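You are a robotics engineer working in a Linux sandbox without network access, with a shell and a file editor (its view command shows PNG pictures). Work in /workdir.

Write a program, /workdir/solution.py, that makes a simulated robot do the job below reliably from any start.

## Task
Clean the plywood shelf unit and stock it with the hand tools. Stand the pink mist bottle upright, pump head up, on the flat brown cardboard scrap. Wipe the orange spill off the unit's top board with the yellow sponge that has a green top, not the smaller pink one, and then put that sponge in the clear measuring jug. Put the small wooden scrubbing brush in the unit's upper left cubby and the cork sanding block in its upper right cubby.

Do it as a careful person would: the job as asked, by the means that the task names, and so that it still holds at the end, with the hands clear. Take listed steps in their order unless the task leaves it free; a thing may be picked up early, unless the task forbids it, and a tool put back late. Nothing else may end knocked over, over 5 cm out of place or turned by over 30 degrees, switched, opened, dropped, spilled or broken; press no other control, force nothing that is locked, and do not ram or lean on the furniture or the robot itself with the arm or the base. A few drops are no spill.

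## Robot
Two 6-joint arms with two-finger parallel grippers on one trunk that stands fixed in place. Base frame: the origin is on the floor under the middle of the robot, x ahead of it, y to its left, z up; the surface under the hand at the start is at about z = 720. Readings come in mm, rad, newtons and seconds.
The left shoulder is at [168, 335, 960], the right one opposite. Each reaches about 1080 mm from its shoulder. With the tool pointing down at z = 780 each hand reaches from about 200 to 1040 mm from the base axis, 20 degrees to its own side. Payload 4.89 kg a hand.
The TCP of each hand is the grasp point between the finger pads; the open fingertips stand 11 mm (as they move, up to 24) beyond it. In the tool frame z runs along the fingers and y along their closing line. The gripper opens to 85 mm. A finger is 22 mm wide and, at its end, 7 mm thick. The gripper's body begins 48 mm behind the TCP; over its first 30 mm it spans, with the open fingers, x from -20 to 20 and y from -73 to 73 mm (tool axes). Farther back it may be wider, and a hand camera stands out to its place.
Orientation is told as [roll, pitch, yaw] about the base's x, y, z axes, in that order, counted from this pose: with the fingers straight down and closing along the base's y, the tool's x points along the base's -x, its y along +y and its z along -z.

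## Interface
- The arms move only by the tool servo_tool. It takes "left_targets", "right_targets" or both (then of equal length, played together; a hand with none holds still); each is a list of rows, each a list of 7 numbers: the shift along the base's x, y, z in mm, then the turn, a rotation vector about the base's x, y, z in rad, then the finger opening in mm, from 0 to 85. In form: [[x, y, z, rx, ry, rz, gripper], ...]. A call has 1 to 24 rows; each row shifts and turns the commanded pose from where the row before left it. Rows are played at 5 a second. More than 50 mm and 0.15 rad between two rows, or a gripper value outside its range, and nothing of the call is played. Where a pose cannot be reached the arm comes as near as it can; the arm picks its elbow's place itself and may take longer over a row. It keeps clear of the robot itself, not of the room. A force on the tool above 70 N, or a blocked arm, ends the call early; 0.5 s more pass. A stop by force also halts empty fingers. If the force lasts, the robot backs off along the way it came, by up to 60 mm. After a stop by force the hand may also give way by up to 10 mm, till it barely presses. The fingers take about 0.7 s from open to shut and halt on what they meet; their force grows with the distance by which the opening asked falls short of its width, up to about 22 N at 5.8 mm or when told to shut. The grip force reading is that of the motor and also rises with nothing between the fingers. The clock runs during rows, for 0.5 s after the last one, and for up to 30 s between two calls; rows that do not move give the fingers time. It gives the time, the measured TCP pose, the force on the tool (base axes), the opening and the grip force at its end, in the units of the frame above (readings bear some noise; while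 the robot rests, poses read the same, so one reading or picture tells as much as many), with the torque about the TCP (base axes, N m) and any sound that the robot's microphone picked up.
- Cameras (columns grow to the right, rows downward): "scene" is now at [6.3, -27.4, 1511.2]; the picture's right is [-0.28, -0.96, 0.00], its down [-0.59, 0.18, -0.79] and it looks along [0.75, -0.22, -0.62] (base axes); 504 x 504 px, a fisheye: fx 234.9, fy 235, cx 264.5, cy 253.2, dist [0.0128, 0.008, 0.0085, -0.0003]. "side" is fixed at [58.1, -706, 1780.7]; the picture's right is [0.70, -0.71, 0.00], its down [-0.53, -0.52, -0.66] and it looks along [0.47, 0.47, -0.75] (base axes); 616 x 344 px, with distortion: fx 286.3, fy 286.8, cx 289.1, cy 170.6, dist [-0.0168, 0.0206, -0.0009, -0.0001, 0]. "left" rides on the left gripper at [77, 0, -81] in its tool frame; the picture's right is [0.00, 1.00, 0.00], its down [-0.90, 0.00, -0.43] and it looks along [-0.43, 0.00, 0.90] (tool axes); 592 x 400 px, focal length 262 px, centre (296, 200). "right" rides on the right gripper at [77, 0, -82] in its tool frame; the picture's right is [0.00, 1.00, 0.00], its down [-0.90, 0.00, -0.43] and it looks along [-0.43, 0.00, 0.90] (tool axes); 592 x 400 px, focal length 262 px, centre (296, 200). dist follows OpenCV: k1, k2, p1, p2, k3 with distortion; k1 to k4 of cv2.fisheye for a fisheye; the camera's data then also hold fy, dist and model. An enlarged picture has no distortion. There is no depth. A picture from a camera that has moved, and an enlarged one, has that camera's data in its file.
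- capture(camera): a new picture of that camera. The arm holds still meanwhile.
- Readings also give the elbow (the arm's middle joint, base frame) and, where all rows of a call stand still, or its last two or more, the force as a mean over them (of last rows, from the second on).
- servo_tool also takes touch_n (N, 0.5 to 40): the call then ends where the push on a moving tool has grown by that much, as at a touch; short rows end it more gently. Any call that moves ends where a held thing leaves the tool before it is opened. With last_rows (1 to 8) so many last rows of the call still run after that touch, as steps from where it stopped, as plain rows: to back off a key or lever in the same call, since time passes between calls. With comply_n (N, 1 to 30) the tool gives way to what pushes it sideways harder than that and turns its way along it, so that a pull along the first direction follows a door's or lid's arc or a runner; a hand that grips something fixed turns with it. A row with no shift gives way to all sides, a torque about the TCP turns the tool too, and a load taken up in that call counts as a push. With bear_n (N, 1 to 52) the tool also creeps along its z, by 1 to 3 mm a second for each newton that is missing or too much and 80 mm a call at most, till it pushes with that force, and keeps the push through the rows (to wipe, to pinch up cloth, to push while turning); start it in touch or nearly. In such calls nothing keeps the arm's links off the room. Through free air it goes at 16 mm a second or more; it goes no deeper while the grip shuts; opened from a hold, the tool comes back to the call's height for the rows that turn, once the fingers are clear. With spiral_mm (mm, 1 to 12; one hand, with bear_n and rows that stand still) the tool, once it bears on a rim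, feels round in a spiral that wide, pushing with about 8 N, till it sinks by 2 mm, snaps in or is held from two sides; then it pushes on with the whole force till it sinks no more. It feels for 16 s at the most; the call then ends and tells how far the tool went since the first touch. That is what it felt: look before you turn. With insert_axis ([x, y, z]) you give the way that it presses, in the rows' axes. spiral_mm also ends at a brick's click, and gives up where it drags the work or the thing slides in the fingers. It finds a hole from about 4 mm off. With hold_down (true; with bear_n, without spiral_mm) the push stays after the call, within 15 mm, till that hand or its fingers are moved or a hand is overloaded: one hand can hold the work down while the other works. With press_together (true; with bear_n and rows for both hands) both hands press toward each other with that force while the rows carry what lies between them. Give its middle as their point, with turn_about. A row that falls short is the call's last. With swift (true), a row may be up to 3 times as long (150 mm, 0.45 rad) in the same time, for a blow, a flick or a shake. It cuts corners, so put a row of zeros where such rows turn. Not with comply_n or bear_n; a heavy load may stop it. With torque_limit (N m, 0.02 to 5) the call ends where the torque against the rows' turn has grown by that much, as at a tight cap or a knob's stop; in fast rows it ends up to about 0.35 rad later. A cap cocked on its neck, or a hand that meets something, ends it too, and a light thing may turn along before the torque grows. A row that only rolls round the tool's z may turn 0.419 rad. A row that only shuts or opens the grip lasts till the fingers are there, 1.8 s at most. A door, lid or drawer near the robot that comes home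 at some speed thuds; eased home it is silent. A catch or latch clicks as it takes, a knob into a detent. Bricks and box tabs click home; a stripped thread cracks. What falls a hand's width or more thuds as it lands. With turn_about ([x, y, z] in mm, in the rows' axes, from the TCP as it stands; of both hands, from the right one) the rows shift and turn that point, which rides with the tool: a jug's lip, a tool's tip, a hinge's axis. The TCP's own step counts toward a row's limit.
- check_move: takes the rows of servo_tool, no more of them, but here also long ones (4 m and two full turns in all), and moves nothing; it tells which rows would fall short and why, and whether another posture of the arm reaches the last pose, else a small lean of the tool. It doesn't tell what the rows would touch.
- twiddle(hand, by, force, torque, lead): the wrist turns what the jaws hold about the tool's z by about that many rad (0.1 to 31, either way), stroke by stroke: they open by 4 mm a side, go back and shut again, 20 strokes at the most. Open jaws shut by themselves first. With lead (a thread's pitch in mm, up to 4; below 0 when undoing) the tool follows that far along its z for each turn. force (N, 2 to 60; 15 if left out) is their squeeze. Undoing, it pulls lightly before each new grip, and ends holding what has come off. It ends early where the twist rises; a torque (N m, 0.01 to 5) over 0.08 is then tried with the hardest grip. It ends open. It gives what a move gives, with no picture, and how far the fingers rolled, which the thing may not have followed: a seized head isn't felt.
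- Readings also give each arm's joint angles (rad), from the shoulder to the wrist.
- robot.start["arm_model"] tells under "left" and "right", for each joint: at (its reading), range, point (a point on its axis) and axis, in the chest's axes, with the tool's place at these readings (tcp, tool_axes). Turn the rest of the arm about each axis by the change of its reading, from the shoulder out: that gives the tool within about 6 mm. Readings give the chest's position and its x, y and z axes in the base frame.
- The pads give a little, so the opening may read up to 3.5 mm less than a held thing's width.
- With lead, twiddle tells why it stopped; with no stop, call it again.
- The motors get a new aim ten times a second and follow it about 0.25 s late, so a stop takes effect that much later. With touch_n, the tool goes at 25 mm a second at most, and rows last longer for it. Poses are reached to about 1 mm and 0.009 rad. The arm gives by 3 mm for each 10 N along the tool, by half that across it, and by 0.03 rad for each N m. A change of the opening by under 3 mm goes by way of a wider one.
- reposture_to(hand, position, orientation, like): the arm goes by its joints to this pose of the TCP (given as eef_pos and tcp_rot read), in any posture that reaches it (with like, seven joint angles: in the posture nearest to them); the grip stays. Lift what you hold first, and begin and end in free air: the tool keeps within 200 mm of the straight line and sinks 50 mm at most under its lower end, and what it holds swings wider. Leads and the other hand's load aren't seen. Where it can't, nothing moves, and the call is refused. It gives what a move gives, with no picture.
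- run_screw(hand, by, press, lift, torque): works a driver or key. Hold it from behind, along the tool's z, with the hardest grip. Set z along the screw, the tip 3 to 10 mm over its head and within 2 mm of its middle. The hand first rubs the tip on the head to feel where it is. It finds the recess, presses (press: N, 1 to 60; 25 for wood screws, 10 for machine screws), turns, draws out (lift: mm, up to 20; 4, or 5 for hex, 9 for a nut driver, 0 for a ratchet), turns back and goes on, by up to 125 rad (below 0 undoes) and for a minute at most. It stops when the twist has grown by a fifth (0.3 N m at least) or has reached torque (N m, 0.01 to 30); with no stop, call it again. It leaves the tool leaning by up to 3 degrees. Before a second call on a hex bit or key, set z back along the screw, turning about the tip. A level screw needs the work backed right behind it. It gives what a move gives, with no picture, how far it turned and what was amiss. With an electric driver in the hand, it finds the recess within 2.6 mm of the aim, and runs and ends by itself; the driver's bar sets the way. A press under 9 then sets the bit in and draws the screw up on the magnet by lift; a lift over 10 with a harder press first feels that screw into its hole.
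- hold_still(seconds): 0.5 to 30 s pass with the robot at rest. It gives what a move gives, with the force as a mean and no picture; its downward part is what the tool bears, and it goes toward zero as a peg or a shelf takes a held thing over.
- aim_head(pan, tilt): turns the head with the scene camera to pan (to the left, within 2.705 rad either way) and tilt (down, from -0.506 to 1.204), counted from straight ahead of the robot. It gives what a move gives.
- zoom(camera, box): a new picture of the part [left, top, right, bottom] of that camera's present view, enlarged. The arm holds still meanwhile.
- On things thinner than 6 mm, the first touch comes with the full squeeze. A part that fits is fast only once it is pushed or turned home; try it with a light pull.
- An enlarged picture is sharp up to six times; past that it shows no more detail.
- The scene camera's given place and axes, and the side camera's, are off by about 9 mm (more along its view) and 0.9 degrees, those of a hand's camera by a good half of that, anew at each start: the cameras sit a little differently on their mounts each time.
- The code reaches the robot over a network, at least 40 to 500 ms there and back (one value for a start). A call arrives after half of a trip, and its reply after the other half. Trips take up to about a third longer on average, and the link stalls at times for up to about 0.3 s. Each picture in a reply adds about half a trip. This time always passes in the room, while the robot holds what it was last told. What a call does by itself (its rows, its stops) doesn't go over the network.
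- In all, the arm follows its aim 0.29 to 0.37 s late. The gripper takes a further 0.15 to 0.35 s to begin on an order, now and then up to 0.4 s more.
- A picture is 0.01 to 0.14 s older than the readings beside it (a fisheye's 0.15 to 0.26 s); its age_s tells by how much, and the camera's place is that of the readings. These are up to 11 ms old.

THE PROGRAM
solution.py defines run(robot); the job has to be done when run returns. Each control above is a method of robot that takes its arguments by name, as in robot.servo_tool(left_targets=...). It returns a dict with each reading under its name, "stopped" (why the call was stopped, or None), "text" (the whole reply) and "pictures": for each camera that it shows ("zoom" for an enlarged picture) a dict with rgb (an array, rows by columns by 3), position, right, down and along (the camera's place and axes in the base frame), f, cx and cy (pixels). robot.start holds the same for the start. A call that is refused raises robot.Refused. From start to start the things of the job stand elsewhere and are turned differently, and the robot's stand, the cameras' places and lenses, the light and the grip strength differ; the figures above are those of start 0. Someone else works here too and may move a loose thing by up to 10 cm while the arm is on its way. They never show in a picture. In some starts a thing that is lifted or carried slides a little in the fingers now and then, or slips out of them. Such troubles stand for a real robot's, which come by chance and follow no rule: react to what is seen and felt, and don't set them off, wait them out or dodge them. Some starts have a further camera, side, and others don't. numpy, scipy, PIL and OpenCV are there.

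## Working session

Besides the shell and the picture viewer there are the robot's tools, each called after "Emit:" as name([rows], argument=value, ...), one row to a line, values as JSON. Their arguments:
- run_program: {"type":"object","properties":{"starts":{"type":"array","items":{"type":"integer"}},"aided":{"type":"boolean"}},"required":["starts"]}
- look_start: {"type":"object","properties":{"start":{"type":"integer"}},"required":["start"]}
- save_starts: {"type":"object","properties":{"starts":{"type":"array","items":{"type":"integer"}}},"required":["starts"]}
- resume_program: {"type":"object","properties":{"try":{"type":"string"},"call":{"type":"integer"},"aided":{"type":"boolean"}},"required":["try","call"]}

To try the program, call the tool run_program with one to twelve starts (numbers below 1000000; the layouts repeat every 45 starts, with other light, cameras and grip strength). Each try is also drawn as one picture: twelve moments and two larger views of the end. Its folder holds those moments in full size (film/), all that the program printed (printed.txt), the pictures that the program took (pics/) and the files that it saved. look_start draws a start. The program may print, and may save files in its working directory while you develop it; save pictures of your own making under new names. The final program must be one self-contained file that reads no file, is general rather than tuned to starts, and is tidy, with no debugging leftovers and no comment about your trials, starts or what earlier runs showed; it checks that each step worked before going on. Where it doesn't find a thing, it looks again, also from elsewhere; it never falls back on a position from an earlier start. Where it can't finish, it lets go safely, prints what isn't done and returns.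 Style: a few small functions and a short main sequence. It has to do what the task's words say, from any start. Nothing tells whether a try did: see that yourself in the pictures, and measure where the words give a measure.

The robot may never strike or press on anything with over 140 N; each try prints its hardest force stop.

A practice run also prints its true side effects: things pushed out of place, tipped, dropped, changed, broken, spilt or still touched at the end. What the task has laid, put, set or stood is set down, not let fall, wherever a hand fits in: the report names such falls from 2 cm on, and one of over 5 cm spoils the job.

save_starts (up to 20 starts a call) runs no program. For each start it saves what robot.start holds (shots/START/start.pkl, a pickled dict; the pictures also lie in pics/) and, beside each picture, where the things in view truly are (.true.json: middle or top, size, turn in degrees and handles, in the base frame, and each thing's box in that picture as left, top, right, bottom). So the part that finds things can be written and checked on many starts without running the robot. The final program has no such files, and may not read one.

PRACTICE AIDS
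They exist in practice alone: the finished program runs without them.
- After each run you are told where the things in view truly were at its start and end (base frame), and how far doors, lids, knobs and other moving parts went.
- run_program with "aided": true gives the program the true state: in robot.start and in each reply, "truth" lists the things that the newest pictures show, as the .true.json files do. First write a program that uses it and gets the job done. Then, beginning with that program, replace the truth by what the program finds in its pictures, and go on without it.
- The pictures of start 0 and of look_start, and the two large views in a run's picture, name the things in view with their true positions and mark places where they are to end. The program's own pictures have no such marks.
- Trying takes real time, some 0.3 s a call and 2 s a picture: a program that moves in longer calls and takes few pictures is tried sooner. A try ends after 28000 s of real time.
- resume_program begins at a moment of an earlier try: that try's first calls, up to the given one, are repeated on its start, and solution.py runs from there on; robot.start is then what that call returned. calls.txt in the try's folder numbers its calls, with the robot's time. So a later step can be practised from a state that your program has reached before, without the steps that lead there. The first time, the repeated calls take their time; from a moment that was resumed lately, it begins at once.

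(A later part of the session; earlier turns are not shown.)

Emit:
run_program(starts=[138,139,140,141,142,143,144,145,146,147,148,149])

```text
start 138: the program ran to its end; ended at 493 s after 196 calls; force stops 0; side effects: none; picture: runs/037_start138/film.png
truly, at the start (base frame, mm): mist bottle middle [778.0, -522.0, 966.0], turned -136.0 degrees; cardboard scrap middle [605.0, -68.0, 722.0], turned -146.0 degrees; sponge middle [320.0, -529.0, 736.0]; measuring jug middle [0.0, -692.0, 792.0], turned 145.0 degrees; small scrubbing brush middle [395.0, -252.0, 737.0], turned 134.0 degrees; upper left cubby top [797.0, -603.0, 949.0], turned -135.0 degrees; sanding block middle [430.0, -402.0, 735.0], turned 71.0 degrees; upper right cubby top [653.0, -747.0, 949.0], turned -135.0 degrees
truly, at the end (base frame, mm): mist bottle middle [606.0, -68.0, 778.0], turned 123.0 degrees; cardboard scrap middle [605.0, -68.0, 722.0], turned -146.0 degrees; sponge middle [8.0, -700.0, 771.0]; measuring jug middle [0.0, -692.0, 792.0], turned 145.0 degrees; small scrubbing brush middle [744.0, -549.0, 966.0], turned 135.0 degrees; upper left cubby top [797.0, -603.0, 949.0], turned -135.0 degrees; sanding block middle [607.0, -697.0, 964.0], turned -45.0 degrees; upper right cubby top [653.0, -747.0, 949.0], turned -135.0 degrees
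truly, parts that move: mist button slides from 0 (shut) to 5 (open) mm: -0 at the start, -0 to -0 on the way, -0 at the end; spray cleaner trigger turns from 0 (shut) to 20 (open) degrees: -0 at the start, -0 to -0 on the way, -0 at the end; plywood drawer slides from 0 (shut) to 190 (open) mm: 0 at the start, 0 to 0 on the way, 0 at the end
The job is done.

start 139: the program ran to its end; ended at 499 s after 182 calls; force stops 0; side effects: none; picture: runs/037_start139/film.png
truly, at the start (base frame, mm): mist bottle middle [919.0, -734.0, 966.0], turned -136.0 degrees; cardboard scrap middle [675.0, -432.0, 722.0], turned 148.0 degrees; sponge middle [269.0, -745.0, 736.0]; measuring jug middle [57.0, -820.0, 792.0], turned -119.0 degrees; small scrubbing brush middle [566.0, -538.0, 737.0], turned -174.0 degrees; upper left cubby top [939.0, -815.0, 949.0], turned -135.0 degrees; sanding block middle [381.0, -461.0, 735.0], turned -142.0 degrees; upper right cubby top [795.0, -959.0, 949.0], turned -135.0 degrees
truly, at the end (base frame, mm): mist bottle middle [679.0, -431.0, 778.0], turned 88.0 degrees; cardboard scrap middle [675.0, -432.0, 722.0], turned 148.0 degrees; sponge middle [68.0, -803.0, 771.0]; measuring jug middle [57.0, -820.0, 792.0], turned -119.0 degrees; small scrubbing brush middle [883.0, -757.0, 966.0], turned -45.0 degrees; upper left cubby top [939.0, -815.0, 949.0], turned -135.0 degrees; sanding block middle [747.0, -908.0, 964.0], turned -45.0 degrees; upper right cubby top [795.0, -959.0, 949.0], turned -135.0 degrees
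truly, parts that move: mist button slides from 0 (shut) to 5 (open) mm: -0 at the start, -0 to -0 on the way, -0 at the end; plywood drawer slides from 0 (shut) to 190 (open) mm: 0 at the start, 0 to 0 on the way, 0 at the end; spray cleaner trigger turns from 0 (shut) to 20 (open) degrees: -0 at the start, -0 to -0 on the way, -0 at the end
The job is done.

start 140: the program ran to its end; ended at 475 s after 190 calls; force stops 0; side effects: none; picture: runs/037_start140/film.png
truly, at the start (base frame, mm): mist bottle middle [592.0, 1061.0, 966.0], turned -46.0 degrees; cardboard scrap middle [22.0, 887.0, 722.0], turned 69.0 degrees; sponge middle [423.0, 644.0, 736.0]; measuring jug middle [677.0, 225.0, 792.0], turned 79.0 degrees; small scrubbing brush middle [343.0, 573.0, 737.0], turned 141.0 degrees; upper left cubby top [673.0, 1080.0, 949.0], turned -45.0 degrees; sanding block middle [492.0, 538.0, 735.0], turned -117.0 degrees; upper right cubby top [817.0, 936.0, 949.0], turned -45.0 degrees
truly, at the end (base frame, mm): mist bottle middle [20.0, 887.0, 778.0], turned -175.0 degrees; cardboard scrap middle [22.0, 887.0, 722.0], turned 69.0 degrees; sponge middle [664.0, 214.0, 771.0]; measuring jug middle [677.0, 225.0, 792.0], turned 79.0 degrees; small scrubbing brush middle [620.0, 1026.0, 966.0], turned -134.0 degrees; upper left cubby top [673.0, 1080.0, 949.0], turned -45.0 degrees; sanding block middle [766.0, 888.0, 964.0], turned 46.0 degrees; upper right cubby top [817.0, 936.0, 949.0], turned -45.0 degrees
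truly, parts that move: mist button slides from 0 (shut) to 5 (open) mm: -0 at the start, -0 to -0 on the way, -0 at the end; plywood drawer slides from 0 (shut) to 190 (open) mm: 0 at the start, 0 to 0 on the way, 0 at the end; spray cleaner trigger turns from 0 (shut) to 20 (open) degrees: -0 at the start, -0 to -0 on the way, -0 at the end
The job is done.

start 141: the program ran to its end; ended at 694 s after 238 calls; force stops 0; side effects: none; picture: runs/037_start141/film.png
truly, at the start (base frame, mm): mist bottle middle [919.0, 181.0, 966.0], turned -91.0 degrees; cardboard scrap middle [484.0, 461.0, 722.0], turned -89.0 degrees; sponge middle [383.0, -179.0, 736.0]; measuring jug middle [560.0, -135.0, 792.0], turned -87.0 degrees; small scrubbing brush middle [456.0, 108.0, 737.0], turned 54.0 degrees; upper left cubby top [990.0, 137.0, 949.0], turned -90.0 degrees; sanding block middle [337.0, 17.0, 735.0], turned -13.0 degrees; upper right cubby top [990.0, -66.0, 949.0], turned -90.0 degrees
truly, at the end (base frame, mm): mist bottle middle [484.0, 464.0, 778.0], turned 126.0 degrees; cardboard scrap middle [484.0, 461.0, 722.0], turned -89.0 degrees; sponge middle [554.0, -111.0, 771.0]; measuring jug middle [560.0, -135.0, 792.0], turned -87.0 degrees; small scrubbing brush middle [910.0, 137.0, 966.0], turned -180.0 degrees; upper left cubby top [990.0, 137.0, 949.0], turned -90.0 degrees; sanding block middle [920.0, -64.0, 964.0], turned 0.0 degrees; upper right cubby top [990.0, -66.0, 949.0], turned -90.0 degrees
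truly, parts that move: mist button slides from 0 (shut) to 5 (open) mm: -0 at the start, -0 to -0 on the way, -0 at the end; plywood drawer slides from 0 (shut) to 190 (open) mm: 0 at the start, 0 to 0 on the way, 0 at the end
The job is done.

start 142: the program ran to its end; ended at 2425 s after 1355 calls; force stops 0; side effects: mist bottle on the floor; mist bottle/cap on the floor; mist bottle was dropped, not set down; picture: runs/037_start142/film.png
truly, at the start (base frame, mm): mist bottle middle [769.0, 631.0, 966.0], turned -91.0 degrees; cardboard scrap middle [285.0, 911.0, 722.0], turned 161.0 degrees; sponge middle [459.0, 256.0, 736.0]; measuring jug middle [258.0, 52.0, 792.0], turned 32.0 degrees; small scrubbing brush middle [375.0, 629.0, 737.0], turned -1.0 degrees; upper left cubby top [840.0, 587.0, 949.0], turned -90.0 degrees; sanding block middle [453.0, 439.0, 735.0], turned -31.0 degrees; upper right cubby top [840.0, 384.0, 949.0], turned -90.0 degrees
truly, at the end (base frame, mm): mist bottle middle [400.0, 723.0, 21.0], turned -70.0 degrees; cardboard scrap middle [285.0, 911.0, 722.0], turned 161.0 degrees; sponge middle [242.0, 50.0, 771.0]; measuring jug middle [258.0, 52.0, 792.0], turned 32.0 degrees; small scrubbing brush middle [769.0, 587.0, 966.0], turned -179.0 degrees; upper left cubby top [840.0, 587.0, 949.0], turned -90.0 degrees; sanding block middle [772.0, 383.0, 964.0], turned -179.0 degrees; upper right cubby top [840.0, 384.0, 949.0], turned -90.0 degrees
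truly, parts that move: mist button slides from 0 (shut) to 5 (open) mm: -0 at the start, -0 to -0 on the way, -0 at the end; plywood drawer slides from 0 (shut) to 190 (open) mm: 0 at the start, 0 to 0 on the way, 0 at the end; spray cleaner trigger turns from 0 (shut) to 20 (open) degrees: -0 at the start, -0 to -0 on the way, -0 at the end
Trouble: the left arm didn't arrive (stopped in row 24 (left hand): the held thing left the tool; the commanded pose is now the measured one)
Trouble: the bottle wasn't found
Trouble: the bottle wasn't found
Trouble: the bottle wasn't found
Trouble: the bottle wasn't found
Trouble: the bottle wasn't found
Trouble: the bottle wasn't found
Trouble: the bottle wasn't found
Trouble: the bottle wasn't found
Trouble: the bottle wasn't found
Trouble: the bottle wasn't found
Trouble: the bottle wasn't found
Trouble: the bottle wasn't found
Trouble: the brush has left the fingers
Trouble: the bottle wasn't found
Trouble: the bottle wasn't found
Trouble: the bottle wasn't found
Trouble: the bottle wasn't found
Trouble: the bottle wasn't found
Trouble: the bottle wasn't found
Trouble: the bottle wasn't found
Trouble: the bottle wasn't found
Trouble: the bottle wasn't found
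Trouble: the bottle wasn't found
Trouble: the bottle wasn't found
Trouble: the bottle wasn't found
Trouble: the bottle wasn't found
Not done: the mist bottle stands on the cardboard

start 143: the program ran to its end; ended at 478 s after 199 calls; force stops 0; side effects: none; picture: runs/037_start143/film.png
truly, at the start (base frame, mm): mist bottle middle [919.0, 131.0, 966.0], turned -91.0 degrees; cardboard scrap middle [466.0, 412.0, 722.0], turned -146.0 degrees; sponge middle [505.0, -237.0, 736.0]; measuring jug middle [451.0, -456.0, 792.0], turned -49.0 degrees; small scrubbing brush middle [487.0, 59.0, 737.0], turned -136.0 degrees; upper left cubby top [990.0, 87.0, 949.0], turned -90.0 degrees; sanding block middle [428.0, -64.0, 735.0], turned -108.0 degrees; upper right cubby top [990.0, -116.0, 949.0], turned -90.0 degrees
truly, at the end (base frame, mm): mist bottle middle [465.0, 412.0, 778.0], turned 118.0 degrees; cardboard scrap middle [466.0, 412.0, 722.0], turned -146.0 degrees; sponge middle [437.0, -445.0, 771.0]; measuring jug middle [451.0, -456.0, 792.0], turned -49.0 degrees; small scrubbing brush middle [912.0, 88.0, 966.0], turned 1.0 degrees; upper left cubby top [990.0, 87.0, 949.0], turned -90.0 degrees; sanding block middle [919.0, -116.0, 964.0], turned 1.0 degrees; upper right cubby top [990.0, -116.0, 949.0], turned -90.0 degrees
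truly, parts that move: mist button slides from 0 (shut) to 5 (open) mm: -0 at the start, -0 to -0 on the way, -0 at the end; plywood drawer slides from 0 (shut) to 190 (open) mm: 0 at the start, 0 to 0 on the way, 0 at the end
The job is done.

start 144: the program ran to its end; ended at 574 s after 225 calls; force stops 0; side effects: none; picture: runs/037_start144/film.png
truly, at the start (base frame, mm): mist bottle middle [969.0, 131.0, 966.0], turned -91.0 degrees; cardboard scrap middle [688.0, 177.0, 722.0], turned -179.0 degrees; sponge middle [439.0, -322.0, 736.0]; measuring jug middle [428.0, -520.0, 792.0], turned -120.0 degrees; small scrubbing brush middle [402.0, 90.0, 737.0], turned 1.0 degrees; upper left cubby top [1040.0, 87.0, 949.0], turned -90.0 degrees; sanding block middle [583.0, -5.0, 735.0], turned -134.0 degrees; upper right cubby top [1040.0, -116.0, 949.0], turned -90.0 degrees
truly, at the end (base frame, mm): mist bottle middle [690.0, 176.0, 778.0], turned 68.0 degrees; cardboard scrap middle [688.0, 177.0, 722.0], turned -179.0 degrees; sponge middle [431.0, -508.0, 771.0]; measuring jug middle [428.0, -520.0, 792.0], turned -120.0 degrees; small scrubbing brush middle [965.0, 86.0, 966.0], turned -180.0 degrees; upper left cubby top [1040.0, 87.0, 949.0], turned -90.0 degrees; sanding block middle [973.0, -108.0, 964.0], turned -179.0 degrees; upper right cubby top [1040.0, -116.0, 949.0], turned -90.0 degrees
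truly, parts that move: mist button slides from 0 (shut) to 5 (open) mm: -0 at the start, -0 to -0 on the way, -0 at the end; plywood drawer slides from 0 (shut) to 190 (open) mm: 0 at the start, 0 to 0 on the way, 0 at the end; spray cleaner trigger turns from 0 (shut) to 20 (open) degrees: -0 at the start, -0 to -0 on the way, -0 at the end
The job is done.

start 145: the program ran to its end; ended at 729 s after 293 calls; force stops 0; side effects: none; picture: runs/037_start145/film.png
truly, at the start (base frame, mm): mist bottle middle [969.0, 131.0, 966.0], turned -91.0 degrees; cardboard scrap middle [751.0, 265.0, 722.0], turned 95.0 degrees; sponge middle [651.0, -131.0, 736.0]; measuring jug middle [482.0, -518.0, 792.0], turned 142.0 degrees; small scrubbing brush middle [452.0, 23.0, 737.0], turned -133.0 degrees; upper left cubby top [1040.0, 87.0, 949.0], turned -90.0 degrees; sanding block middle [463.0, -162.0, 735.0], turned -60.0 degrees; upper right cubby top [1040.0, -116.0, 949.0], turned -90.0 degrees
truly, at the end (base frame, mm): mist bottle middle [751.0, 263.0, 778.0], turned -103.0 degrees; cardboard scrap middle [751.0, 265.0, 722.0], turned 95.0 degrees; sponge middle [487.0, -524.0, 771.0]; measuring jug middle [482.0, -518.0, 792.0], turned 142.0 degrees; small scrubbing brush middle [967.0, 88.0, 966.0], turned 0.0 degrees; upper left cubby top [1040.0, 87.0, 949.0], turned -90.0 degrees; sanding block middle [968.0, -117.0, 964.0], turned -180.0 degrees; upper right cubby top [1040.0, -116.0, 949.0], turned -90.0 degrees
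truly, parts that move: mist button slides from 0 (shut) to 5 (open) mm: -0 at the start, -0 to -0 on the way, -0 at the end; plywood drawer slides from 0 (shut) to 190 (open) mm: 0 at the start, 0 to 0 on the way, 0 at the end; spray cleaner trigger turns from 0 (shut) to 20 (open) degrees: -0 at the start, -0 to -0 on the way, -0 at the end
Trouble: the bottle has left the fingers
Trouble: the left arm didn't arrive (stopped in row 11 (left hand): the held thing left the tool; the commanded pose is now the measured one)
Trouble: the left arm didn't arrive (stopped in row 15 (left hand): the held thing left the tool; the commanded pose is now the measured one)
The job is done.

start 146: the program ran to its end; ended at 621 s after 261 calls; force stops 0; side effects: none; picture: runs/037_start146/film.png
truly, at the start (base frame, mm): mist bottle middle [969.0, 331.0, 966.0], turned -91.0 degrees; cardboard scrap middle [535.0, 584.0, 722.0], turned -158.0 degrees; sponge middle [444.0, -216.0, 736.0]; measuring jug middle [432.0, -360.0, 792.0], turned 16.0 degrees; small scrubbing brush middle [378.0, 275.0, 737.0], turned -33.0 degrees; upper left cubby top [1040.0, 287.0, 949.0], turned -90.0 degrees; sanding block middle [480.0, 159.0, 735.0], turned 39.0 degrees; upper right cubby top [1040.0, 84.0, 949.0], turned -90.0 degrees
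truly, at the end (base frame, mm): mist bottle middle [534.0, 584.0, 778.0], turned -161.0 degrees; cardboard scrap middle [535.0, 584.0, 722.0], turned -158.0 degrees; sponge middle [418.0, -355.0, 771.0]; measuring jug middle [432.0, -360.0, 792.0], turned 16.0 degrees; small scrubbing brush middle [965.0, 287.0, 966.0], turned 0.0 degrees; upper left cubby top [1040.0, 287.0, 949.0], turned -90.0 degrees; sanding block middle [972.0, 84.0, 964.0], turned 1.0 degrees; upper right cubby top [1040.0, 84.0, 949.0], turned -90.0 degrees
truly, parts that move: mist button slides from 0 (shut) to 5 (open) mm: -0 at the start, -0 to -0 on the way, -0 at the end; plywood drawer slides from 0 (shut) to 190 (open) mm: 0 at the start, 0 to 0 on the way, 0 at the end; spray cleaner trigger turns from 0 (shut) to 20 (open) degrees: -0 at the start, -0 to -0 on the way, -0 at the end
Trouble: the left arm didn't arrive (stopped in row 22 (left hand): the held thing left the tool; the commanded pose is now the measured one)
The job is done.

start 147: the program ran to its end; ended at 550 s after 219 calls; force stops 0; side effects: none; picture: runs/037_start147/film.png
truly, at the start (base frame, mm): mist bottle middle [919.0, 181.0, 966.0], turned -91.0 degrees; cardboard scrap middle [524.0, 238.0, 722.0], turned -72.0 degrees; sponge middle [433.0, -268.0, 736.0]; measuring jug middle [398.0, -503.0, 792.0], turned 53.0 degrees; small scrubbing brush middle [577.0, 122.0, 737.0], turned 128.0 degrees; upper left cubby top [990.0, 137.0, 949.0], turned -90.0 degrees; sanding block middle [417.0, -36.0, 735.0], turned 17.0 degrees; upper right cubby top [990.0, -66.0, 949.0], turned -90.0 degrees
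truly, at the end (base frame, mm): mist bottle middle [527.0, 237.0, 778.0], turned 69.0 degrees; cardboard scrap middle [524.0, 238.0, 722.0], turned -72.0 degrees; sponge middle [382.0, -519.0, 771.0]; measuring jug middle [398.0, -503.0, 792.0], turned 53.0 degrees; small scrubbing brush middle [910.0, 137.0, 966.0], turned -180.0 degrees; upper left cubby top [990.0, 137.0, 949.0], turned -90.0 degrees; sanding block middle [921.0, -64.0, 964.0], turned -180.0 degrees; upper right cubby top [990.0, -66.0, 949.0], turned -90.0 degrees
truly, parts that move: mist button slides from 0 (shut) to 5 (open) mm: -0 at the start, -0 to -0 on the way, -0 at the end; plywood drawer slides from 0 (shut) to 190 (open) mm: 0 at the start, 0 to 0 on the way, 0 at the end; spray cleaner trigger turns from 0 (shut) to 20 (open) degrees: -0 at the start, -0 to -0 on the way, -0 at the end
The job is done.

start 148: the program ran to its end; ended at 604 s after 232 calls; force stops 0; side effects: none; picture: runs/037_start148/film.png
truly, at the start (base frame, mm): mist bottle middle [805.0, 707.0, 966.0], turned -46.0 degrees; cardboard scrap middle [580.0, 536.0, 722.0], turned -91.0 degrees; sponge middle [730.0, 164.0, 736.0]; measuring jug middle [882.0, 233.0, 792.0], turned -44.0 degrees; small scrubbing brush middle [468.0, 404.0, 737.0], turned 160.0 degrees; upper left cubby top [886.0, 726.0, 949.0], turned -45.0 degrees; sanding block middle [550.0, 273.0, 735.0], turned -66.0 degrees; upper right cubby top [1030.0, 583.0, 949.0], turned -45.0 degrees
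truly, at the end (base frame, mm): mist bottle middle [580.0, 535.0, 778.0], turned 12.0 degrees; cardboard scrap middle [580.0, 536.0, 722.0], turned -91.0 degrees; sponge middle [864.0, 245.0, 771.0]; measuring jug middle [882.0, 233.0, 792.0], turned -44.0 degrees; small scrubbing brush middle [831.0, 672.0, 966.0], turned 45.0 degrees; upper left cubby top [886.0, 726.0, 949.0], turned -45.0 degrees; sanding block middle [979.0, 532.0, 964.0], turned -135.0 degrees; upper right cubby top [1030.0, 583.0, 949.0], turned -45.0 degrees
truly, parts that move: mist button slides from 0 (shut) to 5 (open) mm: -0 at the start, -0 to -0 on the way, -0 at the end; plywood drawer slides from 0 (shut) to 190 (open) mm: 0 at the start, 0 to 0 on the way, 0 at the end
Trouble: the left arm didn't arrive (stopped in row 18 (left hand): the held thing left the tool; the commanded pose is now the measured one)
The job is done.

start 149: the program ran to its end; ended at 833 s after 360 calls; force stops 0; side effects: none; picture: runs/037_start149/film.png
truly, at the start (base frame, mm): mist bottle middle [919.0, 181.0, 966.0], turned -91.0 degrees; cardboard scrap middle [559.0, 310.0, 722.0], turned -32.0 degrees; sponge middle [486.0, -155.0, 736.0]; measuring jug middle [385.0, -356.0, 792.0], turned -32.0 degrees; small scrubbing brush middle [525.0, 142.0, 737.0], turned -144.0 degrees; upper left cubby top [990.0, 137.0, 949.0], turned -90.0 degrees; sanding block middle [526.0, 1.0, 735.0], turned 145.0 degrees; upper right cubby top [990.0, -66.0, 949.0], turned -90.0 degrees
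truly, at the end (base frame, mm): mist bottle middle [559.0, 309.0, 778.0], turned 77.0 degrees; cardboard scrap middle [559.0, 310.0, 722.0], turned -32.0 degrees; sponge middle [376.0, -348.0, 771.0]; measuring jug middle [385.0, -356.0, 792.0], turned -32.0 degrees; small scrubbing brush middle [911.0, 138.0, 966.0], turned -180.0 degrees; upper left cubby top [990.0, 137.0, 949.0], turned -90.0 degrees; sanding block middle [923.0, -66.0, 964.0], turned -180.0 degrees; upper right cubby top [990.0, -66.0, 949.0], turned -90.0 degrees
truly, parts that move: mist button slides from 0 (shut) to 5 (open) mm: -0 at the start, -0 to -0 on the way, -0 at the end; plywood drawer slides from 0 (shut) to 190 (open) mm: 0 at the start, 0 to 0 on the way, 0 at the end
Trouble: the left arm didn't arrive (stopped in row 16 (left hand): the held thing left the tool; the commanded pose is now the measured one)
Trouble: withdrawing the hand: stopped in row 10 (right hand): the held thing left the tool; the commanded pose is now the measured one
Trouble: withdrawing the hand: stopped in row 15 (left hand): the held thing left the tool; the commanded pose is now the measured one
Trouble: withdrawing the hand: stopped in row 8 (left hand): the held thing left the tool; the commanded pose is now the measured one
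Trouble: the right arm didn't arrive (stopped in row 13 (right hand): the held thing left the tool; the commanded pose is now the measured one)
Trouble: the right arm didn't arrive (stopped in row 12 (right hand): the held thing left the tool; the commanded pose is now the measured one)
The job is done.
```

```bash
cd /workdir; ls runs/037_start142 runs/037_start142/film; sed -n 1,75p runs/037_start142/calls.txt | cut -c1-260
```

```text
runs/037_start142:
calls.txt
film
film.png
pics
printed.txt
solution.py

runs/037_start142/film:
00_0s.png
01_43s.png
02_128s.png
03_216s.png
04_339s.png
05_528s.png
06_806s.png
07_993s.png
08_1238s.png
09_1526s.png
10_2089s.png
11_2425s.png
1 1.9 s servo_tool
2 5.2 s servo_tool
3 5.3 s capture
4 7.1 s aim_head
5 8.2 s hold_still
6 8.3 s capture
7 8.9 s zoom
8 9.2 s check_move
9 14.9 s servo_tool
10 16.6 s servo_tool
11 16.7 s capture
12 17.1 s check_move
13 22.6 s servo_tool
14 24.3 s servo_tool
15 24.4 s capture
16 24.9 s check_move
17 28.0 s servo_tool
18 28.2 s check_move
19 33.7 s servo_tool
20 36.6 s servo_tool
21 36.7 s capture
22 37.1 s check_move
23 42.6 s servo_tool
24 44.5 s servo_tool
25 44.6 s capture
26 45.1 s check_move
27 50.4 s servo_tool
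28 50.7 s check_move
29 54.6 s servo_tool
30 54.7 s capture
31 57.0 s check_move
32 61.3 s servo_tool
33 61.4 s capture
34 62.4 s check_move
35 67.9 s servo_tool
36 69.8 s servo_tool
37 69.9 s capture
38 70.3 s check_move
39 75.9 s servo_tool
40 77.8 s servo_tool
41 80.1 s servo_tool
42 80.2 s capture
43 84.7 s servo_tool
44 84.8 s capture
45 89.4 s servo_tool
46 91.7 s servo_tool
47 94.2 s servo_tool
48 96.3 s servo_tool
49 98.8 s servo_tool
50 99.0 s check_move
51 104.5 s servo_tool
52 106.4 s servo_tool
53 106.5 s capture
54 106.9 s check_move
55 112.4 s servo_tool
56 114.3 s servo_tool
57 116.0 s servo_tool
58 116.1 s capture
59 120.5 s servo_tool
60 120.6 s capture
61 125.3 s servo_tool
62 127.7 s servo_tool
63 131.2 s servo_tool
64 131.4 s check_move
65 137.5 s servo_tool
66 138.8 s servo_tool
67 141.1 s servo_tool
68 142.4 s servo_tool
69 142.6 s check_move
70 147.5 s servo_tool
71 147.6 s capture
72 148.2 s check_move
73 150.3 s servo_tool
74 150.4 s capture
75 150.9 s check_move
```

View /workdir/runs/037_start142/film.png

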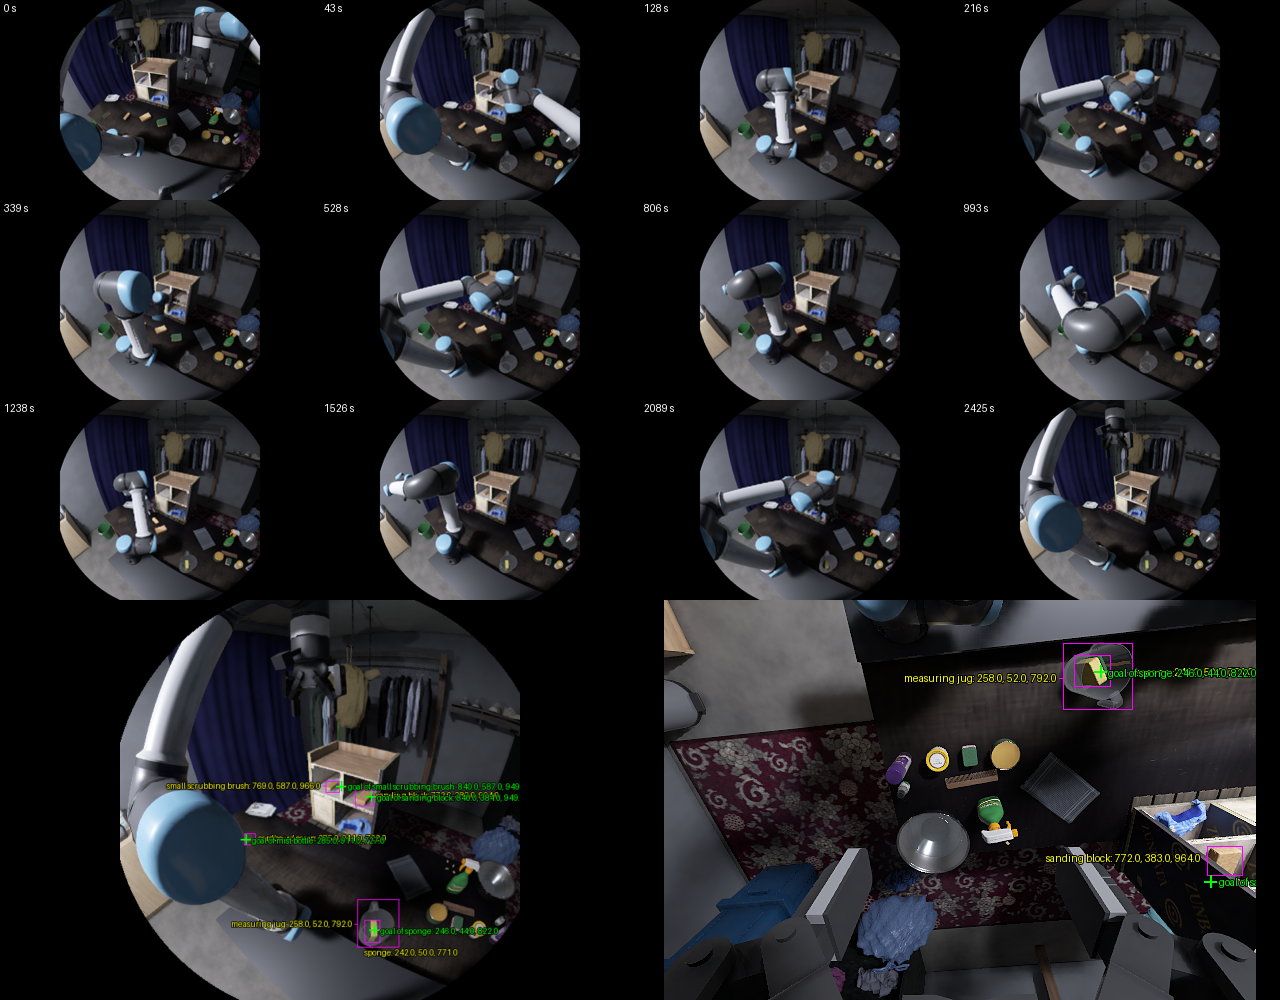

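```bash
cd /workdir; cat parts/40_arm.py; sed -n 80,190p parts/50_cell.py
```

```text
# ---------------------------------------------------------------- the arms

UPPER_ARM, FOREARM, WRIST_ASIDE, WRIST_AHEAD, TOOL = 425.0, 392.0, 134.0, 100.0, 242.0
FINGERS_DOWN = np.diag([-1.0, 1.0, -1.0])
CAMERA, GAZE = np.array([77.0, 0.0, -81.0]), np.array([-0.26, 0.0, 0.966])
GAZES_PAST = [np.array([-0.1, y, 0.83]) for y in (0.55, -0.55)]  # the camera's lines of sight beside a held thing
REST = np.array([-0.1, -0.22, 0.8, 0.58, np.pi / 2, 0.0])
TRUNK = [(Pose.flat(0, 0, 1200, 0), np.array([55, 55, 400])), (Pose.flat(0, 0, 755, 0), np.array([160, 560, 45]))]


def tool_axes(heading, lean, camera_over=True):
    """Fingers that lean from straight down toward a heading and close on a level line."""
    return turn(Z * heading) @ turn(-Y * lean) @ turn(Z * np.pi * camera_over) @ FINGERS_DOWN


def fingertip(opening):
    """How far the fingertips stand beyond the TCP."""
    return np.sqrt(57.5 ** 2 - (opening / 2 - 5.7) ** 2) - 33


@lru_cache
def hand_balls(opening):
    """Balls (x, y, z, radius) that fill the gripper and its camera, in the tool frame."""
    half, tip = opening / 2, fingertip(opening)
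    knuckle = (half + 25.5, tip - 51)
    links = [((half + 4, tip - 4), (half + 4, tip - 32), 7.5, 4), ((half + 8.5, tip - 11), (half + 9, tip - 38), 5, 5),
             ((half + 10, tip - 40), knuckle, 7, 6.5), (knuckle, (62, -80), 7, 7),
             ((half + 7.5, tip - 44), (13, -77), 13, 6.5), ((8, -62), (48, -82), 2, 13)]
    balls = [(x, side * y, z, radius) for start, end, wide, radius in links
             for y, z in np.linspace(start, end, 5) for x in (-wide, wide) for side in (-1, 1)]
    balls += [(0, 0, z, 40) for z in (-112, -135, -160, -190)] + [(55, 0, -110, 12)]
    balls += [(x, y, z, 17) for y in (-7, 7) for x, z in ((-42, -90), (-42, -105), (81.5, -92))]
    return np.array(balls, float)


def filling(name):
    """Balls that fill a thing, in its frame."""
    radius = min(SIZES[name]) / 2
    middles = [np.linspace(radius - size / 2, size / 2 - radius, int(size / radius) - 1) for size in SIZES[name]]
    return grid(*middles, [radius])


def laden(name, grip):
    """Balls that fill the hand and a thing that it holds."""
    return np.vstack([hand_balls(wide_for(name, grip)), placed(grip.inverse(), filling(name))])


def width_in(name, grip):
    return round(np.abs(grip.axes[:, 1]) @ SIZES[name])


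def wide_for(name, grip):
    return min(85, width_in(name, grip) + 18)


def gaps(balls, boxes):
    """Each ball's distance from the nearest of the boxes (pose, half size); below zero inside one."""
    middles, axes, halves = map(np.array, zip(*[(pose.at, pose.axes, half) for pose, half in boxes]))
    beyond = np.abs((balls[:, :3] - middles[:, None]) @ axes) - halves[:, None]
    apart = np.sqrt((np.maximum(beyond, 0) ** 2).sum(-1)) + np.minimum(beyond.max(-1), 0)
    return apart.min(0) - balls[:, 3]


def ball_gap(some, others):
    apart = np.linalg.norm(some[:, None, :3] - others[:, :3], axis=-1)
    return (apart - some[:, None, 3] - others[:, 3]).min()


def placed(pose, balls):
    return np.column_stack([pose.place(balls[:, :3]), balls[:, 3]])


class Arm:
    """One arm: its kinematics, its latest readings and its plain moves."""

    def __init__(self, robot, name):
        model = robot.start["arm_model"][name]
        self.robot, self.name, self.side = robot, name, 1 if name == "right" else -1
        self.base = np.add(model["point"][0], robot.start["chest position"])
        self.limits = np.delete(model["range"], 2, 0) + [0.03, -0.03]
        self.grip, self.held, self.trail = 85.0, None, []
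        self.foot = np.array([[*(self.base - Z * drop), 80] for drop in (0, 90)])
        tool, links = self.frames(REST)
        self.resting_balls = np.vstack([links, self.foot, [[*tool.place([0, 0, z]), 90] for z in (-40, -130)]])
        self.note(robot.start)

    def note(self, reply):
        axes = Rotation.from_euler("xyz", reply[self.name + "_tcp_rot"]).as_matrix() @ FINGERS_DOWN
        self.pose = Pose(np.array(reply[self.name + "_eef_pos"]), axes)
        self.joints = np.delete(reply[self.name + "_joint angles"], 2)
        self.opening, self.force = reply[self.name + "_opening"], np.array(reply[self.name + "_ft_force"])
        self.squeeze = reply[self.name + "_grip_force"]
        return reply

    def frames(self, joints):
        """The tool's pose and the balls that fill the arm's links."""
        pan, shoulder, elbow, nod, tip, roll = joints
        ahead = level(self.side * pan)
        left = np.array([-ahead[1], ahead[0], 0.0])

        def tilted(angle):
            return np.cos(angle) * Z + np.sin(angle) * ahead

        inward, link = self.side * left, tilted(shoulder + elbow - nod + np.pi / 2)
        bend = self.base + UPPER_ARM * tilted(shoulder)
        end = bend + FOREARM * tilted(shoulder + elbow)
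        wrist = end + WRIST_ASIDE * inward + WRIST_AHEAD * link
        z = inward * np.cos(tip) - tilted(shoulder + elbow - nod) * np.sin(tip)
        x = -link * np.cos(roll) - np.cross(z, link) * np.sin(self.side * roll)
        rods = [(self.base + 138 * inward, bend + 138 * inward, 5, 62), (bend, end, 7, 48),
                (end, end + WRIST_ASIDE * inward, 3, 48), (wrist - 125 * link, wrist, 3, 45),
                (wrist, wrist - 20 * z, 2, 45)]
        balls = np.array([(*(a + (b - a) * step / (count - 1)), radius)
                          for a, b, count, radius in rods for step in range(count)])
        return Pose(wrist + TOOL * z, np.column_stack([x, np.cross(z, x), z])), balls

    def solve(self, pose):
        """The joint angles for a tool pose, elbow up, or None."""
        x, _, z = pose.axes.T
        wrist = pose.at - TOOL * z - self.base
        far = np.hypot(*wrist[:2])
        if far < WRIST_ASIDE + 60:
            return None
        heading = bearing(wrist) - self.side * np.arcsin(WRIST_ASIDE / far)
        ahead, slope = level(heading), np.arctan2(-z @ level(heading), -z[2])
        link = np.cos(slope) * ahead - np.sin(slope) * Z
        out, up = (wrist - WRIST_AHEAD * link) @ ahead, wrist[2] - WRIST_AHEAD * link[2]
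        cosine = (out ** 2 + up ** 2 - UPPER_ARM ** 2 - FOREARM ** 2) / (2 * UPPER_ARM * FOREARM)
        if abs(cosine) > 0.975:
            return None
        elbow = np.arccos(cosine)
        shoulder = np.arctan2(out, up) - np.arctan2(FOREARM * np.sin(elbow), UPPER_ARM + FOREARM * cosine)
        joints = np.array([self.side * heading, shoulder, elbow, shoulder + elbow - slope,
                           np.arccos(self.side * z @ level(heading + np.pi / 2)),
                           self.side * np.arctan2(-x @ np.cross(z, link), -x @ link)])
        inside = np.all((joints > self.limits[:, 0]) & (joints < self.limits[:, 1])) and np.sin(joints[4]) > 0.3
        return joints if inside else None

    def rows(self, poses):
        steps = zip([self.pose] + poses, poses)
        rows = [[*(b.at - a.at), *turn_vector(b.axes @ a.axes.T), self.grip] for a, b in steps]
        return {self.name + "_targets": np.array(rows).tolist()}

    def play(self, poses, **options):
        """Lead the tool through the poses, a row each; tells why it stopped early, if it did."""
        while poses:
            poses = between(self.pose, poses[0], 48) + poses[1:]
            reply = self.note(self.robot.servo_tool(**self.rows(poses[:24]), **options))
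            if reply["stopped"] or "out of reach" in reply["text"]:
                return reply["stopped"] or "out of reach"
            poses = poses[24:]
        return None

    def line(self, *goals, step=25, **options):
        """Go straight from goal to goal, and add the corners that are passed to the trail."""
        legs = list(zip([self.pose, *goals], goals))
        stopped = self.play([pose for a, b in legs for pose in between(a, b, step)] + [goals[-1]], **options)
        detours = [apart(a, self.pose) + apart(self.pose, b) - apart(a, b) for a, b in legs]
        self.trail += [a for a, _ in legs[:np.argmin(detours) + 1 if stopped else None]]
        return stopped

    def poses_on(self, route, step):
        """The rows' poses along a route of joint angles, easing in and out of every call."""
        fine = np.vstack([np.linspace(a, b, 40) for a, b in zip([self.joints] + route, route)])
        poses = [self.frames(joints)[0] for joints in fine]
        run = np.cumsum([0] + [rows_needed(a, b, step) for a, b in zip(poses, poses[1:])])
        calls, left = divmod(int(run[-1]) + 1, 21)
        steps = np.concatenate([[0.3, 0.7, *[1] * max(count - 2, 0), 0.7, 0.3, 0] for count in [21] * calls + [left]])
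        marks = np.interp(np.cumsum(steps) / steps.sum() * run[-1], run, np.arange(len(fine)))
        return [self.frames([np.interp(m, np.arange(len(fine)), c) for c in fine.T])[0] for m in marks]

    def can_follow(self, poses):
        some = poses[::-1][::len(poses) // 24 + 1][::-1]
        try:
            return "fall short" not in self.robot.check_move(**self.rows(some))["text"]
        except self.robot.Refused:
            return True

    def balls(self):
        """Balls that fill the hand and what it holds."""
        return hand_balls(85) if self.held is None else laden(*self.held)

    def feels_something(self):
        return self.squeeze > 4 and self.opening > 4

        self.grip = opening
        self.play([self.pose] * 5)


def rows_needed(a, b, step):
    return max(np.linalg.norm(b.at - a.at) / step, np.linalg.norm(turn_vector(b.axes @ a.axes.T)) / (step * 0.003))


def between(a, b, step):
    """Poses on the straight way from a to b, without a."""
    count, rotation = int(rows_needed(a, b, step)) + 1, turn_vector(b.axes @ a.axes.T)
    return [Pose(a.at + (b.at - a.at) * t, turn(rotation * t) @ a.axes) for t in np.arange(1, count + 1) / count]
            least, last = min(least, self.clearance(arm, joints, balls, boxes)), joints
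            if least < 0:
                break
        return least

    def routes(self, arm, goal):
        """Lists of joint angles that lead to the goal well clear of everything."""
        balls, boxes = arm.balls(), self.obstacles()
        ends = [(arm.frames(joints)[0].at, self.clearance(arm, joints, balls, boxes, CRUISE))
                for joints in (arm.joints, goal)]

        def clear(joints):
            at = arm.frames(joints)[0].at
            needed = min(25, *[gap - 3 + 0.15 * np.linalg.norm(at - end) for end, gap in ends])
            return self.clearance(arm, joints, balls, boxes, CRUISE) > needed

        def free(a, b):
            count = int(np.abs((b - a) * [25, 25, 18, 10, 8, 4]).sum()) + 2
            return all(clear(a + (b - a) * t) for t in self.random.permutation(np.linspace(0, 1, count)))

        if free(arm.joints, goal):
            yield [goal]
        for spread in np.linspace(0.1, 1.0, 500):
            vias = [np.clip(joints + spread * (self.random.normal(0, 0.5, 6) - 0.5 * np.eye(6)[1]),
                            np.maximum(arm.limits[:, 0], [-2, -0.7, 0.4, 0, 0.5, -3]),
                            np.minimum(arm.limits[:, 1], [2, 1.3, 2.5, 4, 2.6, 3]))
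                    for joints in ([(arm.joints + goal) / 2] if self.random.random() < 0.6 else [arm.joints, goal])]
            if all(map(clear, vias)) and all(map(free, [arm.joints] + vias, vias + [goal])):
                yield vias + [goal]

    def travel(self, arm, goal):
        """Bring an arm to a pose or to joint angles, with the other arm out of the way."""
        other = self.other(arm)
        if np.abs(other.joints - REST).max() > 0.1 and goal is not REST:
            self.travel(other, REST)
        joints = arm.solve(goal) if isinstance(goal, Pose) else goal
        for route in islice(self.routes(arm, joints), 0 if joints is None else 6):
            poses = arm.poses_on(route, 35 if arm.held else 45)
            if arm.can_follow(poses):
                arm.trail = []
                stopped = arm.play(poses)
                if stopped or np.abs(arm.joints - joints).max() > 0.15:
                    raise Trouble(f"the {arm.name} arm didn't arrive ({stopped})")
                return
        raise Trouble(f"the {arm.name} arm has no free way")

    def vantages(self, arm, target, distances, headings, leans, camera_over=(False,)):
        """Clear poses from which the arm's camera looks at a target; the earlier values given are preferred."""
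        balls, boxes, gazes = arm.balls(), self.obstacles(), GAZES_PAST if arm.held else [GAZE]
        for distance, gaze, *turned in ranked(distances, gazes, headings, leans, camera_over):
            axes = tool_axes(*turned)
            pose = Pose(target - axes @ (distance * gaze + CAMERA), axes)
            joints = arm.solve(pose)
            if joints is not None and self.clearance(arm, joints, balls, boxes, CRUISE) > 20:
                sight = np.linspace([*pose.place(CAMERA), 0], [*target, 60], 12)
                if ball_gap(sight, np.vstack([arm.frames(joints)[1][:12], arm.foot, self.other(arm).foot])) > 0:
                    yield pose


def ranked(*options):
    """All combinations of the options, those with early entries first."""
    picks = sorted(product(*[range(len(values)) for values in options]), key=sum)
    return [[values[k] for values, k in zip(options, pick)] for pick in picks]


def either_way(middle, step, count):
    return [middle] + [middle + side * step * k for k in range(1, count + 1) for side in (1, -1)]


# ---------------------------------------------------------------- getting to know the cell

def note_unit(cell, view):
    """Refine the unit's place and the cameras' mounts with one more view of it; tells whether the view agrees."""
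    place = np.array([*cell.unit.at[:2], cell.unit.heading])
    place, agreeing = fit_unit(cell.unit_views + [view], place, list(cell.mounts.values()))
    if agreeing < 40:
        return False
    cell.unit_views.append(view)
    cell.unit = Pose.flat(*place[:2], 0, place[2])
    return True


def find_unit(cell):
    """Lift both arms out of the head camera's sight and find the shelf unit with it."""
    for arm in cell.arms:
        arm.play(arm.poses_on([REST], 45))
    pan = bearing(match_unit(cell.look("scene"))[0])
    for shift in either_way(0, 0.6, 2):
        cell.robot.aim_head(pan=float(pan + shift), tilt=0.6)
        cell.robot.hold_still(seconds=0.5)
        view = cell.look("scene")
        place, fit = match_unit(view)
        cell.unit = Pose.flat(*place[:2], 0, place[2])
        corners = cell.unit.place(grid([0, DEPTH], [-OUTER, OUTER], [TABLE, CROWN]))
        if fit > 0.7 and note_unit(cell, cell.enlarge("scene", view, corners)):
            return
    raise Trouble("the shelf unit wasn't found")


def measure_unit(cell, arm):
    """Look at the unit with the hand's camera from two sides of the hand, which also tells how that camera sits."""
    target = cell.unit.place([0, 0, 990])
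    facing = cell.unit.heading + 0.6 * wrapped(bearing(target - arm.base) - cell.unit.heading)
    for leans, camera_over in (((1.3, 1.15, 1.0), [True]), ((0.8, 0.65, 0.95, 0.5), [False])):
        poses = cell.vantages(arm, target, (400, 340, 480, 580, 700), either_way(facing, 0.22, 3), leans, camera_over)
        for pose in islice(poses, 3):
            with suppress(Trouble):
                cell.travel(arm, pose)
                if note_unit(cell, cell.look(arm.name)):
                    break
```

```bash
cd /workdir; cp solution.py good_037.py; cat > solution.py <<'E'
def run(robot):
    s = robot.start
    print({k: s[k] for k in ("clock", "left_eef_pos", "left_tcp_rot", "left_opening", "stopped")})
    for _ in range(6):
        r = robot.capture(camera="left")
        print([(t.get("name"), t.get("middle") or t.get("centre")) for t in (r.get("truth") or []) if "bottle" in str(t.get("name"))] if isinstance(r.get("truth"), list) else {k: v.get("centre") for k, v in (r.get("truth") or {}).items() if "bottle" in k})
        robot.capture(camera="scene")
        print(robot.hold_still(seconds=0.5)["text"][-200:].replace("\n", " | "))
E
cat fake.py; grep -n "TABLE\|SUNK" parts/20_unit.py | head
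```

```text
"""kinematic stand-in for the robot, for checking plans offline.  fake.py [tip] starts..."""
from t_feas import *
import main, traceback, sys
class Fake:
    class Refused(Exception): pass
    def check_move(s,**k): return {'text':''}
def setup(n):
    c=true_cell(n); c.spill=np.array([[46,-26],[100,30.]]); log=[]
    c.look=lambda cam:None
    def lose(name,pose): c.things[name]=Pose.flat(*(pose.at[:2]-30*level(pose.heading)[:2]),TABLE+SIZES[name][2]/2,pose.heading); log.append('toppled')
    c.lose=lose
    for a in c.arms:
        a.robot=Fake(); a.joints=REST.copy(); a.pose=a.frames(REST)[0]
        def play(poses,a=a,**o):
            if o.get('touch_n') in (4,7):
                poses=poses[:13]
            for p in poses:
                j=a.solve(p)
                if j is not None: a.joints=j
            a.pose=poses[-1]; a.opening=a.gw if a.grip<30 else a.grip
            return 'touch' if o.get('touch_n') in (4,7) else None
        a.play=play; a.gw=30
    main.look_again=lambda *a:0; main.locate=None; main.inspect=lambda *a:0; main.observe=lambda *a,**k:0
    main.Arm.feels_something=lambda a:True
    g0=main.__dict__.setdefault('_g0',main.grasp)
    def g(cell,name,arm,grip,face): arm.gw=width_in(name,grip); w=face.then(grip); log.append('%s:%s%.0f%s'%(name[:3],arm.name[0],np.degrees(np.arccos(-w.axes[2,2])),'o' if w.axes[2,0]>0 else '')); return g0(cell,name,arm,grip,face)
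    s0=main.__dict__.setdefault('_s0',main.set_down)
    def sd(cell,arm,way):
        if way[-1].at[2]>940: log.append('up%.0f'%(way[-1].then(arm.held[1].inverse()).at[2]-SHELF-SIZES[arm.held[0]][2]/2))
        return s0(cell,arm,way)
    main.set_down=sd
    main.grasp=g
    return c,log
def tried(c,log,f):
    try: f(c)
    except (Trouble,StopIteration) as e:
        log.append('!!'+str(e))
        for a in c.arms: a.held=None; a.joints=REST.copy(); a.pose=a.frames(REST)[0]; a.trail=[]
JOBS={'bottle':main.stand_bottle,'wipe':main.wipe_spill,'sponge':main.put_sponge_in_jug,'brush':lambda c:main.stow(c,'brush','left'),'block':lambda c:main.stow(c,'block','right')}
def offline(n):
    c,log=setup(n); t=time.time()
    for f in JOBS.values(): tried(c,log,f)
    print(n,'%.0fs'%(time.time()-t),*log,flush=True)
def tipped(n):
    rng=np.random.default_rng(n); out=[]
    for name,att in (('brush',ROLLS[1]),('brush',ROLLS[2]),('block',ROLLS[1]),('sponge',ROLLS[1]),('sponge',ON_END),('block',ON_END)):
        c,log=setup(n); p=c.things[name]; t=time.time(); c.things['bottle']=Pose(c.things['cardboard'].at+Z*52,ON_END)
        while True:
            q=Pose(np.array([*(p.at[:2]+rng.normal(0,30,2)),TABLE+height_of(name,att)/2]),turn(Z*(p.heading+rng.normal(0,.5)+np.pi*rng.integers(2)))@att)
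            if gaps(np.column_stack([q.place(SHAPES[name]),np.zeros(48)]),c.obstacles(but=[name])).min()>0: break
        c.things[name]=q
        tried(c,log,JOBS[name]); out.append(' '.join(log)+' %.0fs'%(time.time()-t))
    print(n,' | '.join(out),flush=True)
if __name__=='__main__':
    a=sys.argv[1:]; f=offline
    if a[:1]==['tip']: f=tipped; a=a[1:]
    for n in (map(int,a) if a else range(30)): f(n)
8:SUNK = 7.0
10:    ((0, -OUTER, TABLE), (DEPTH, OUTER, SHELF - SUNK)),
11:    ((0, INNER, TABLE), (DEPTH, OUTER, CROWN)),
12:    ((0, -OUTER, TABLE), (DEPTH, -INNER, CROWN)),
13:    ((DEPTH - 8, -OUTER, TABLE), (DEPTH, OUTER, CROWN)),
15:    ((0, -INNER, CEILING), (DEPTH, INNER, BOARD - SUNK)),
18:    ((-25, -INNER, TABLE), (0, 40, TABLE + 70)),
28:    ((0, 40, TABLE), (0, 204, TABLE), Z), ((281, -170, 1174), (281, 170, 1174), -Z),
43:             (grid([-60], np.linspace(-180, 180, 5), [TABLE]), 0.0),
```

Emit:
resume_program(try="037_start142", call=65, aided=true)

```text
start 142: the program ran to its end; ended at 146 s after 18 calls; force stops 0; side effects: mist bottle on the floor; mist bottle/cap on the floor; mist bottle was dropped, not set down; sponge was laid on the spill, not wiped over it; picture: runs/038_start142/film.png
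truly, at the start (base frame, mm): mist bottle middle [769.0, 631.0, 966.0], turned -91.0 degrees; cardboard scrap middle [285.0, 911.0, 722.0], turned 161.0 degrees; sponge middle [459.0, 256.0, 736.0]; measuring jug middle [258.0, 52.0, 792.0], turned 32.0 degrees; small scrubbing brush middle [375.0, 629.0, 737.0], turned -1.0 degrees; upper left cubby top [840.0, 587.0, 949.0], turned -90.0 degrees; sanding block middle [453.0, 439.0, 735.0], turned -31.0 degrees; upper right cubby top [840.0, 384.0, 949.0], turned -90.0 degrees
truly, at the end (base frame, mm): mist bottle middle [400.0, 723.0, 21.0], turned -70.0 degrees; cardboard scrap middle [285.0, 911.0, 722.0], turned 161.0 degrees; sponge middle [459.0, 256.0, 736.0]; measuring jug middle [258.0, 52.0, 792.0], turned 32.0 degrees; small scrubbing brush middle [375.0, 629.0, 737.0], turned -1.0 degrees; upper left cubby top [840.0, 587.0, 949.0], turned -90.0 degrees; sanding block middle [453.0, 439.0, 735.0], turned -31.0 degrees; upper right cubby top [840.0, 384.0, 949.0], turned -90.0 degrees; pack of baby wipes middle [534.0, 1050.0, 746.0], turned -66.0 degrees
truly, parts that move: mist button slides from 0 (shut) to 5 (open) mm: -0 at the start, -0 to -0 on the way, -0 at the end; plywood drawer slides from 0 (shut) to 190 (open) mm: 0 at the start, 0 to 0 on the way, 0 at the end
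{'clock': 137.5, 'left_eef_pos': [427.9, 768.5, 1022.9], 'left_tcp_rot': [-0.763, 0.133, 2.29], 'left_opening': 0.0, 'stopped': 'stopped in row 24 (left hand): the held thing left the tool; the commanded pose is now the measured one'}
[('mist bottle', [400.0, 723.0, 21.0])]
.0, 0.803, 0.585, 1.567, -0.003] | right_elbow: [-26.5, -405.2, 1375.3] | chest position: [-0.1, -0.1, 960.1] | chest axes: [[1.0, 0.0, 0.0], [0.0, 1.0, 0.0], [0.0, 0.0, 1.0]] | head pan, tilt: [0.628, 0.599]
[('mist bottle', [400.0, 723.0, 21.0])]
.0, 0.803, 0.585, 1.567, -0.003] | right_elbow: [-26.5, -405.2, 1375.3] | chest position: [-0.1, -0.1, 960.1] | chest axes: [[1.0, 0.0, 0.0], [0.0, 1.0, 0.0], [0.0, 0.0, 1.0]] | head pan, tilt: [0.628, 0.599]
[('mist bottle', [400.0, 723.0, 21.0])]
.0, 0.805, 0.585, 1.567, -0.003] | right_elbow: [-26.5, -405.2, 1375.3] | chest position: [-0.1, -0.1, 960.1] | chest axes: [[1.0, 0.0, 0.0], [0.0, 1.0, 0.0], [0.0, 0.0, 1.0]] | head pan, tilt: [0.628, 0.599]
[('mist bottle', [400.0, 723.0, 21.0])]
.0, 0.803, 0.585, 1.567, -0.003] | right_elbow: [-26.5, -405.2, 1375.3] | chest position: [-0.1, -0.1, 960.1] | chest axes: [[1.0, 0.0, 0.0], [0.0, 1.0, 0.0], [0.0, 0.0, 1.0]] | head pan, tilt: [0.628, 0.599]
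[('mist bottle', [400.0, 723.0, 21.0])]
.0, 0.805, 0.585, 1.567, -0.003] | right_elbow: [-26.5, -405.2, 1375.3] | chest position: [-0.1, -0.1, 960.1] | chest axes: [[1.0, 0.0, 0.0], [0.0, 1.0, 0.0], [0.0, 0.0, 1.0]] | head pan, tilt: [0.628, 0.599]
[('mist bottle', [400.0, 723.0, 21.0])]
.0, 0.803, 0.585, 1.567, -0.003] | right_elbow: [-26.5, -405.2, 1375.3] | chest position: [-0.1, -0.1, 960.1] | chest axes: [[1.0, 0.0, 0.0], [0.0, 1.0, 0.0], [0.0, 0.0, 1.0]] | head pan, tilt: [0.628, 0.599]
```

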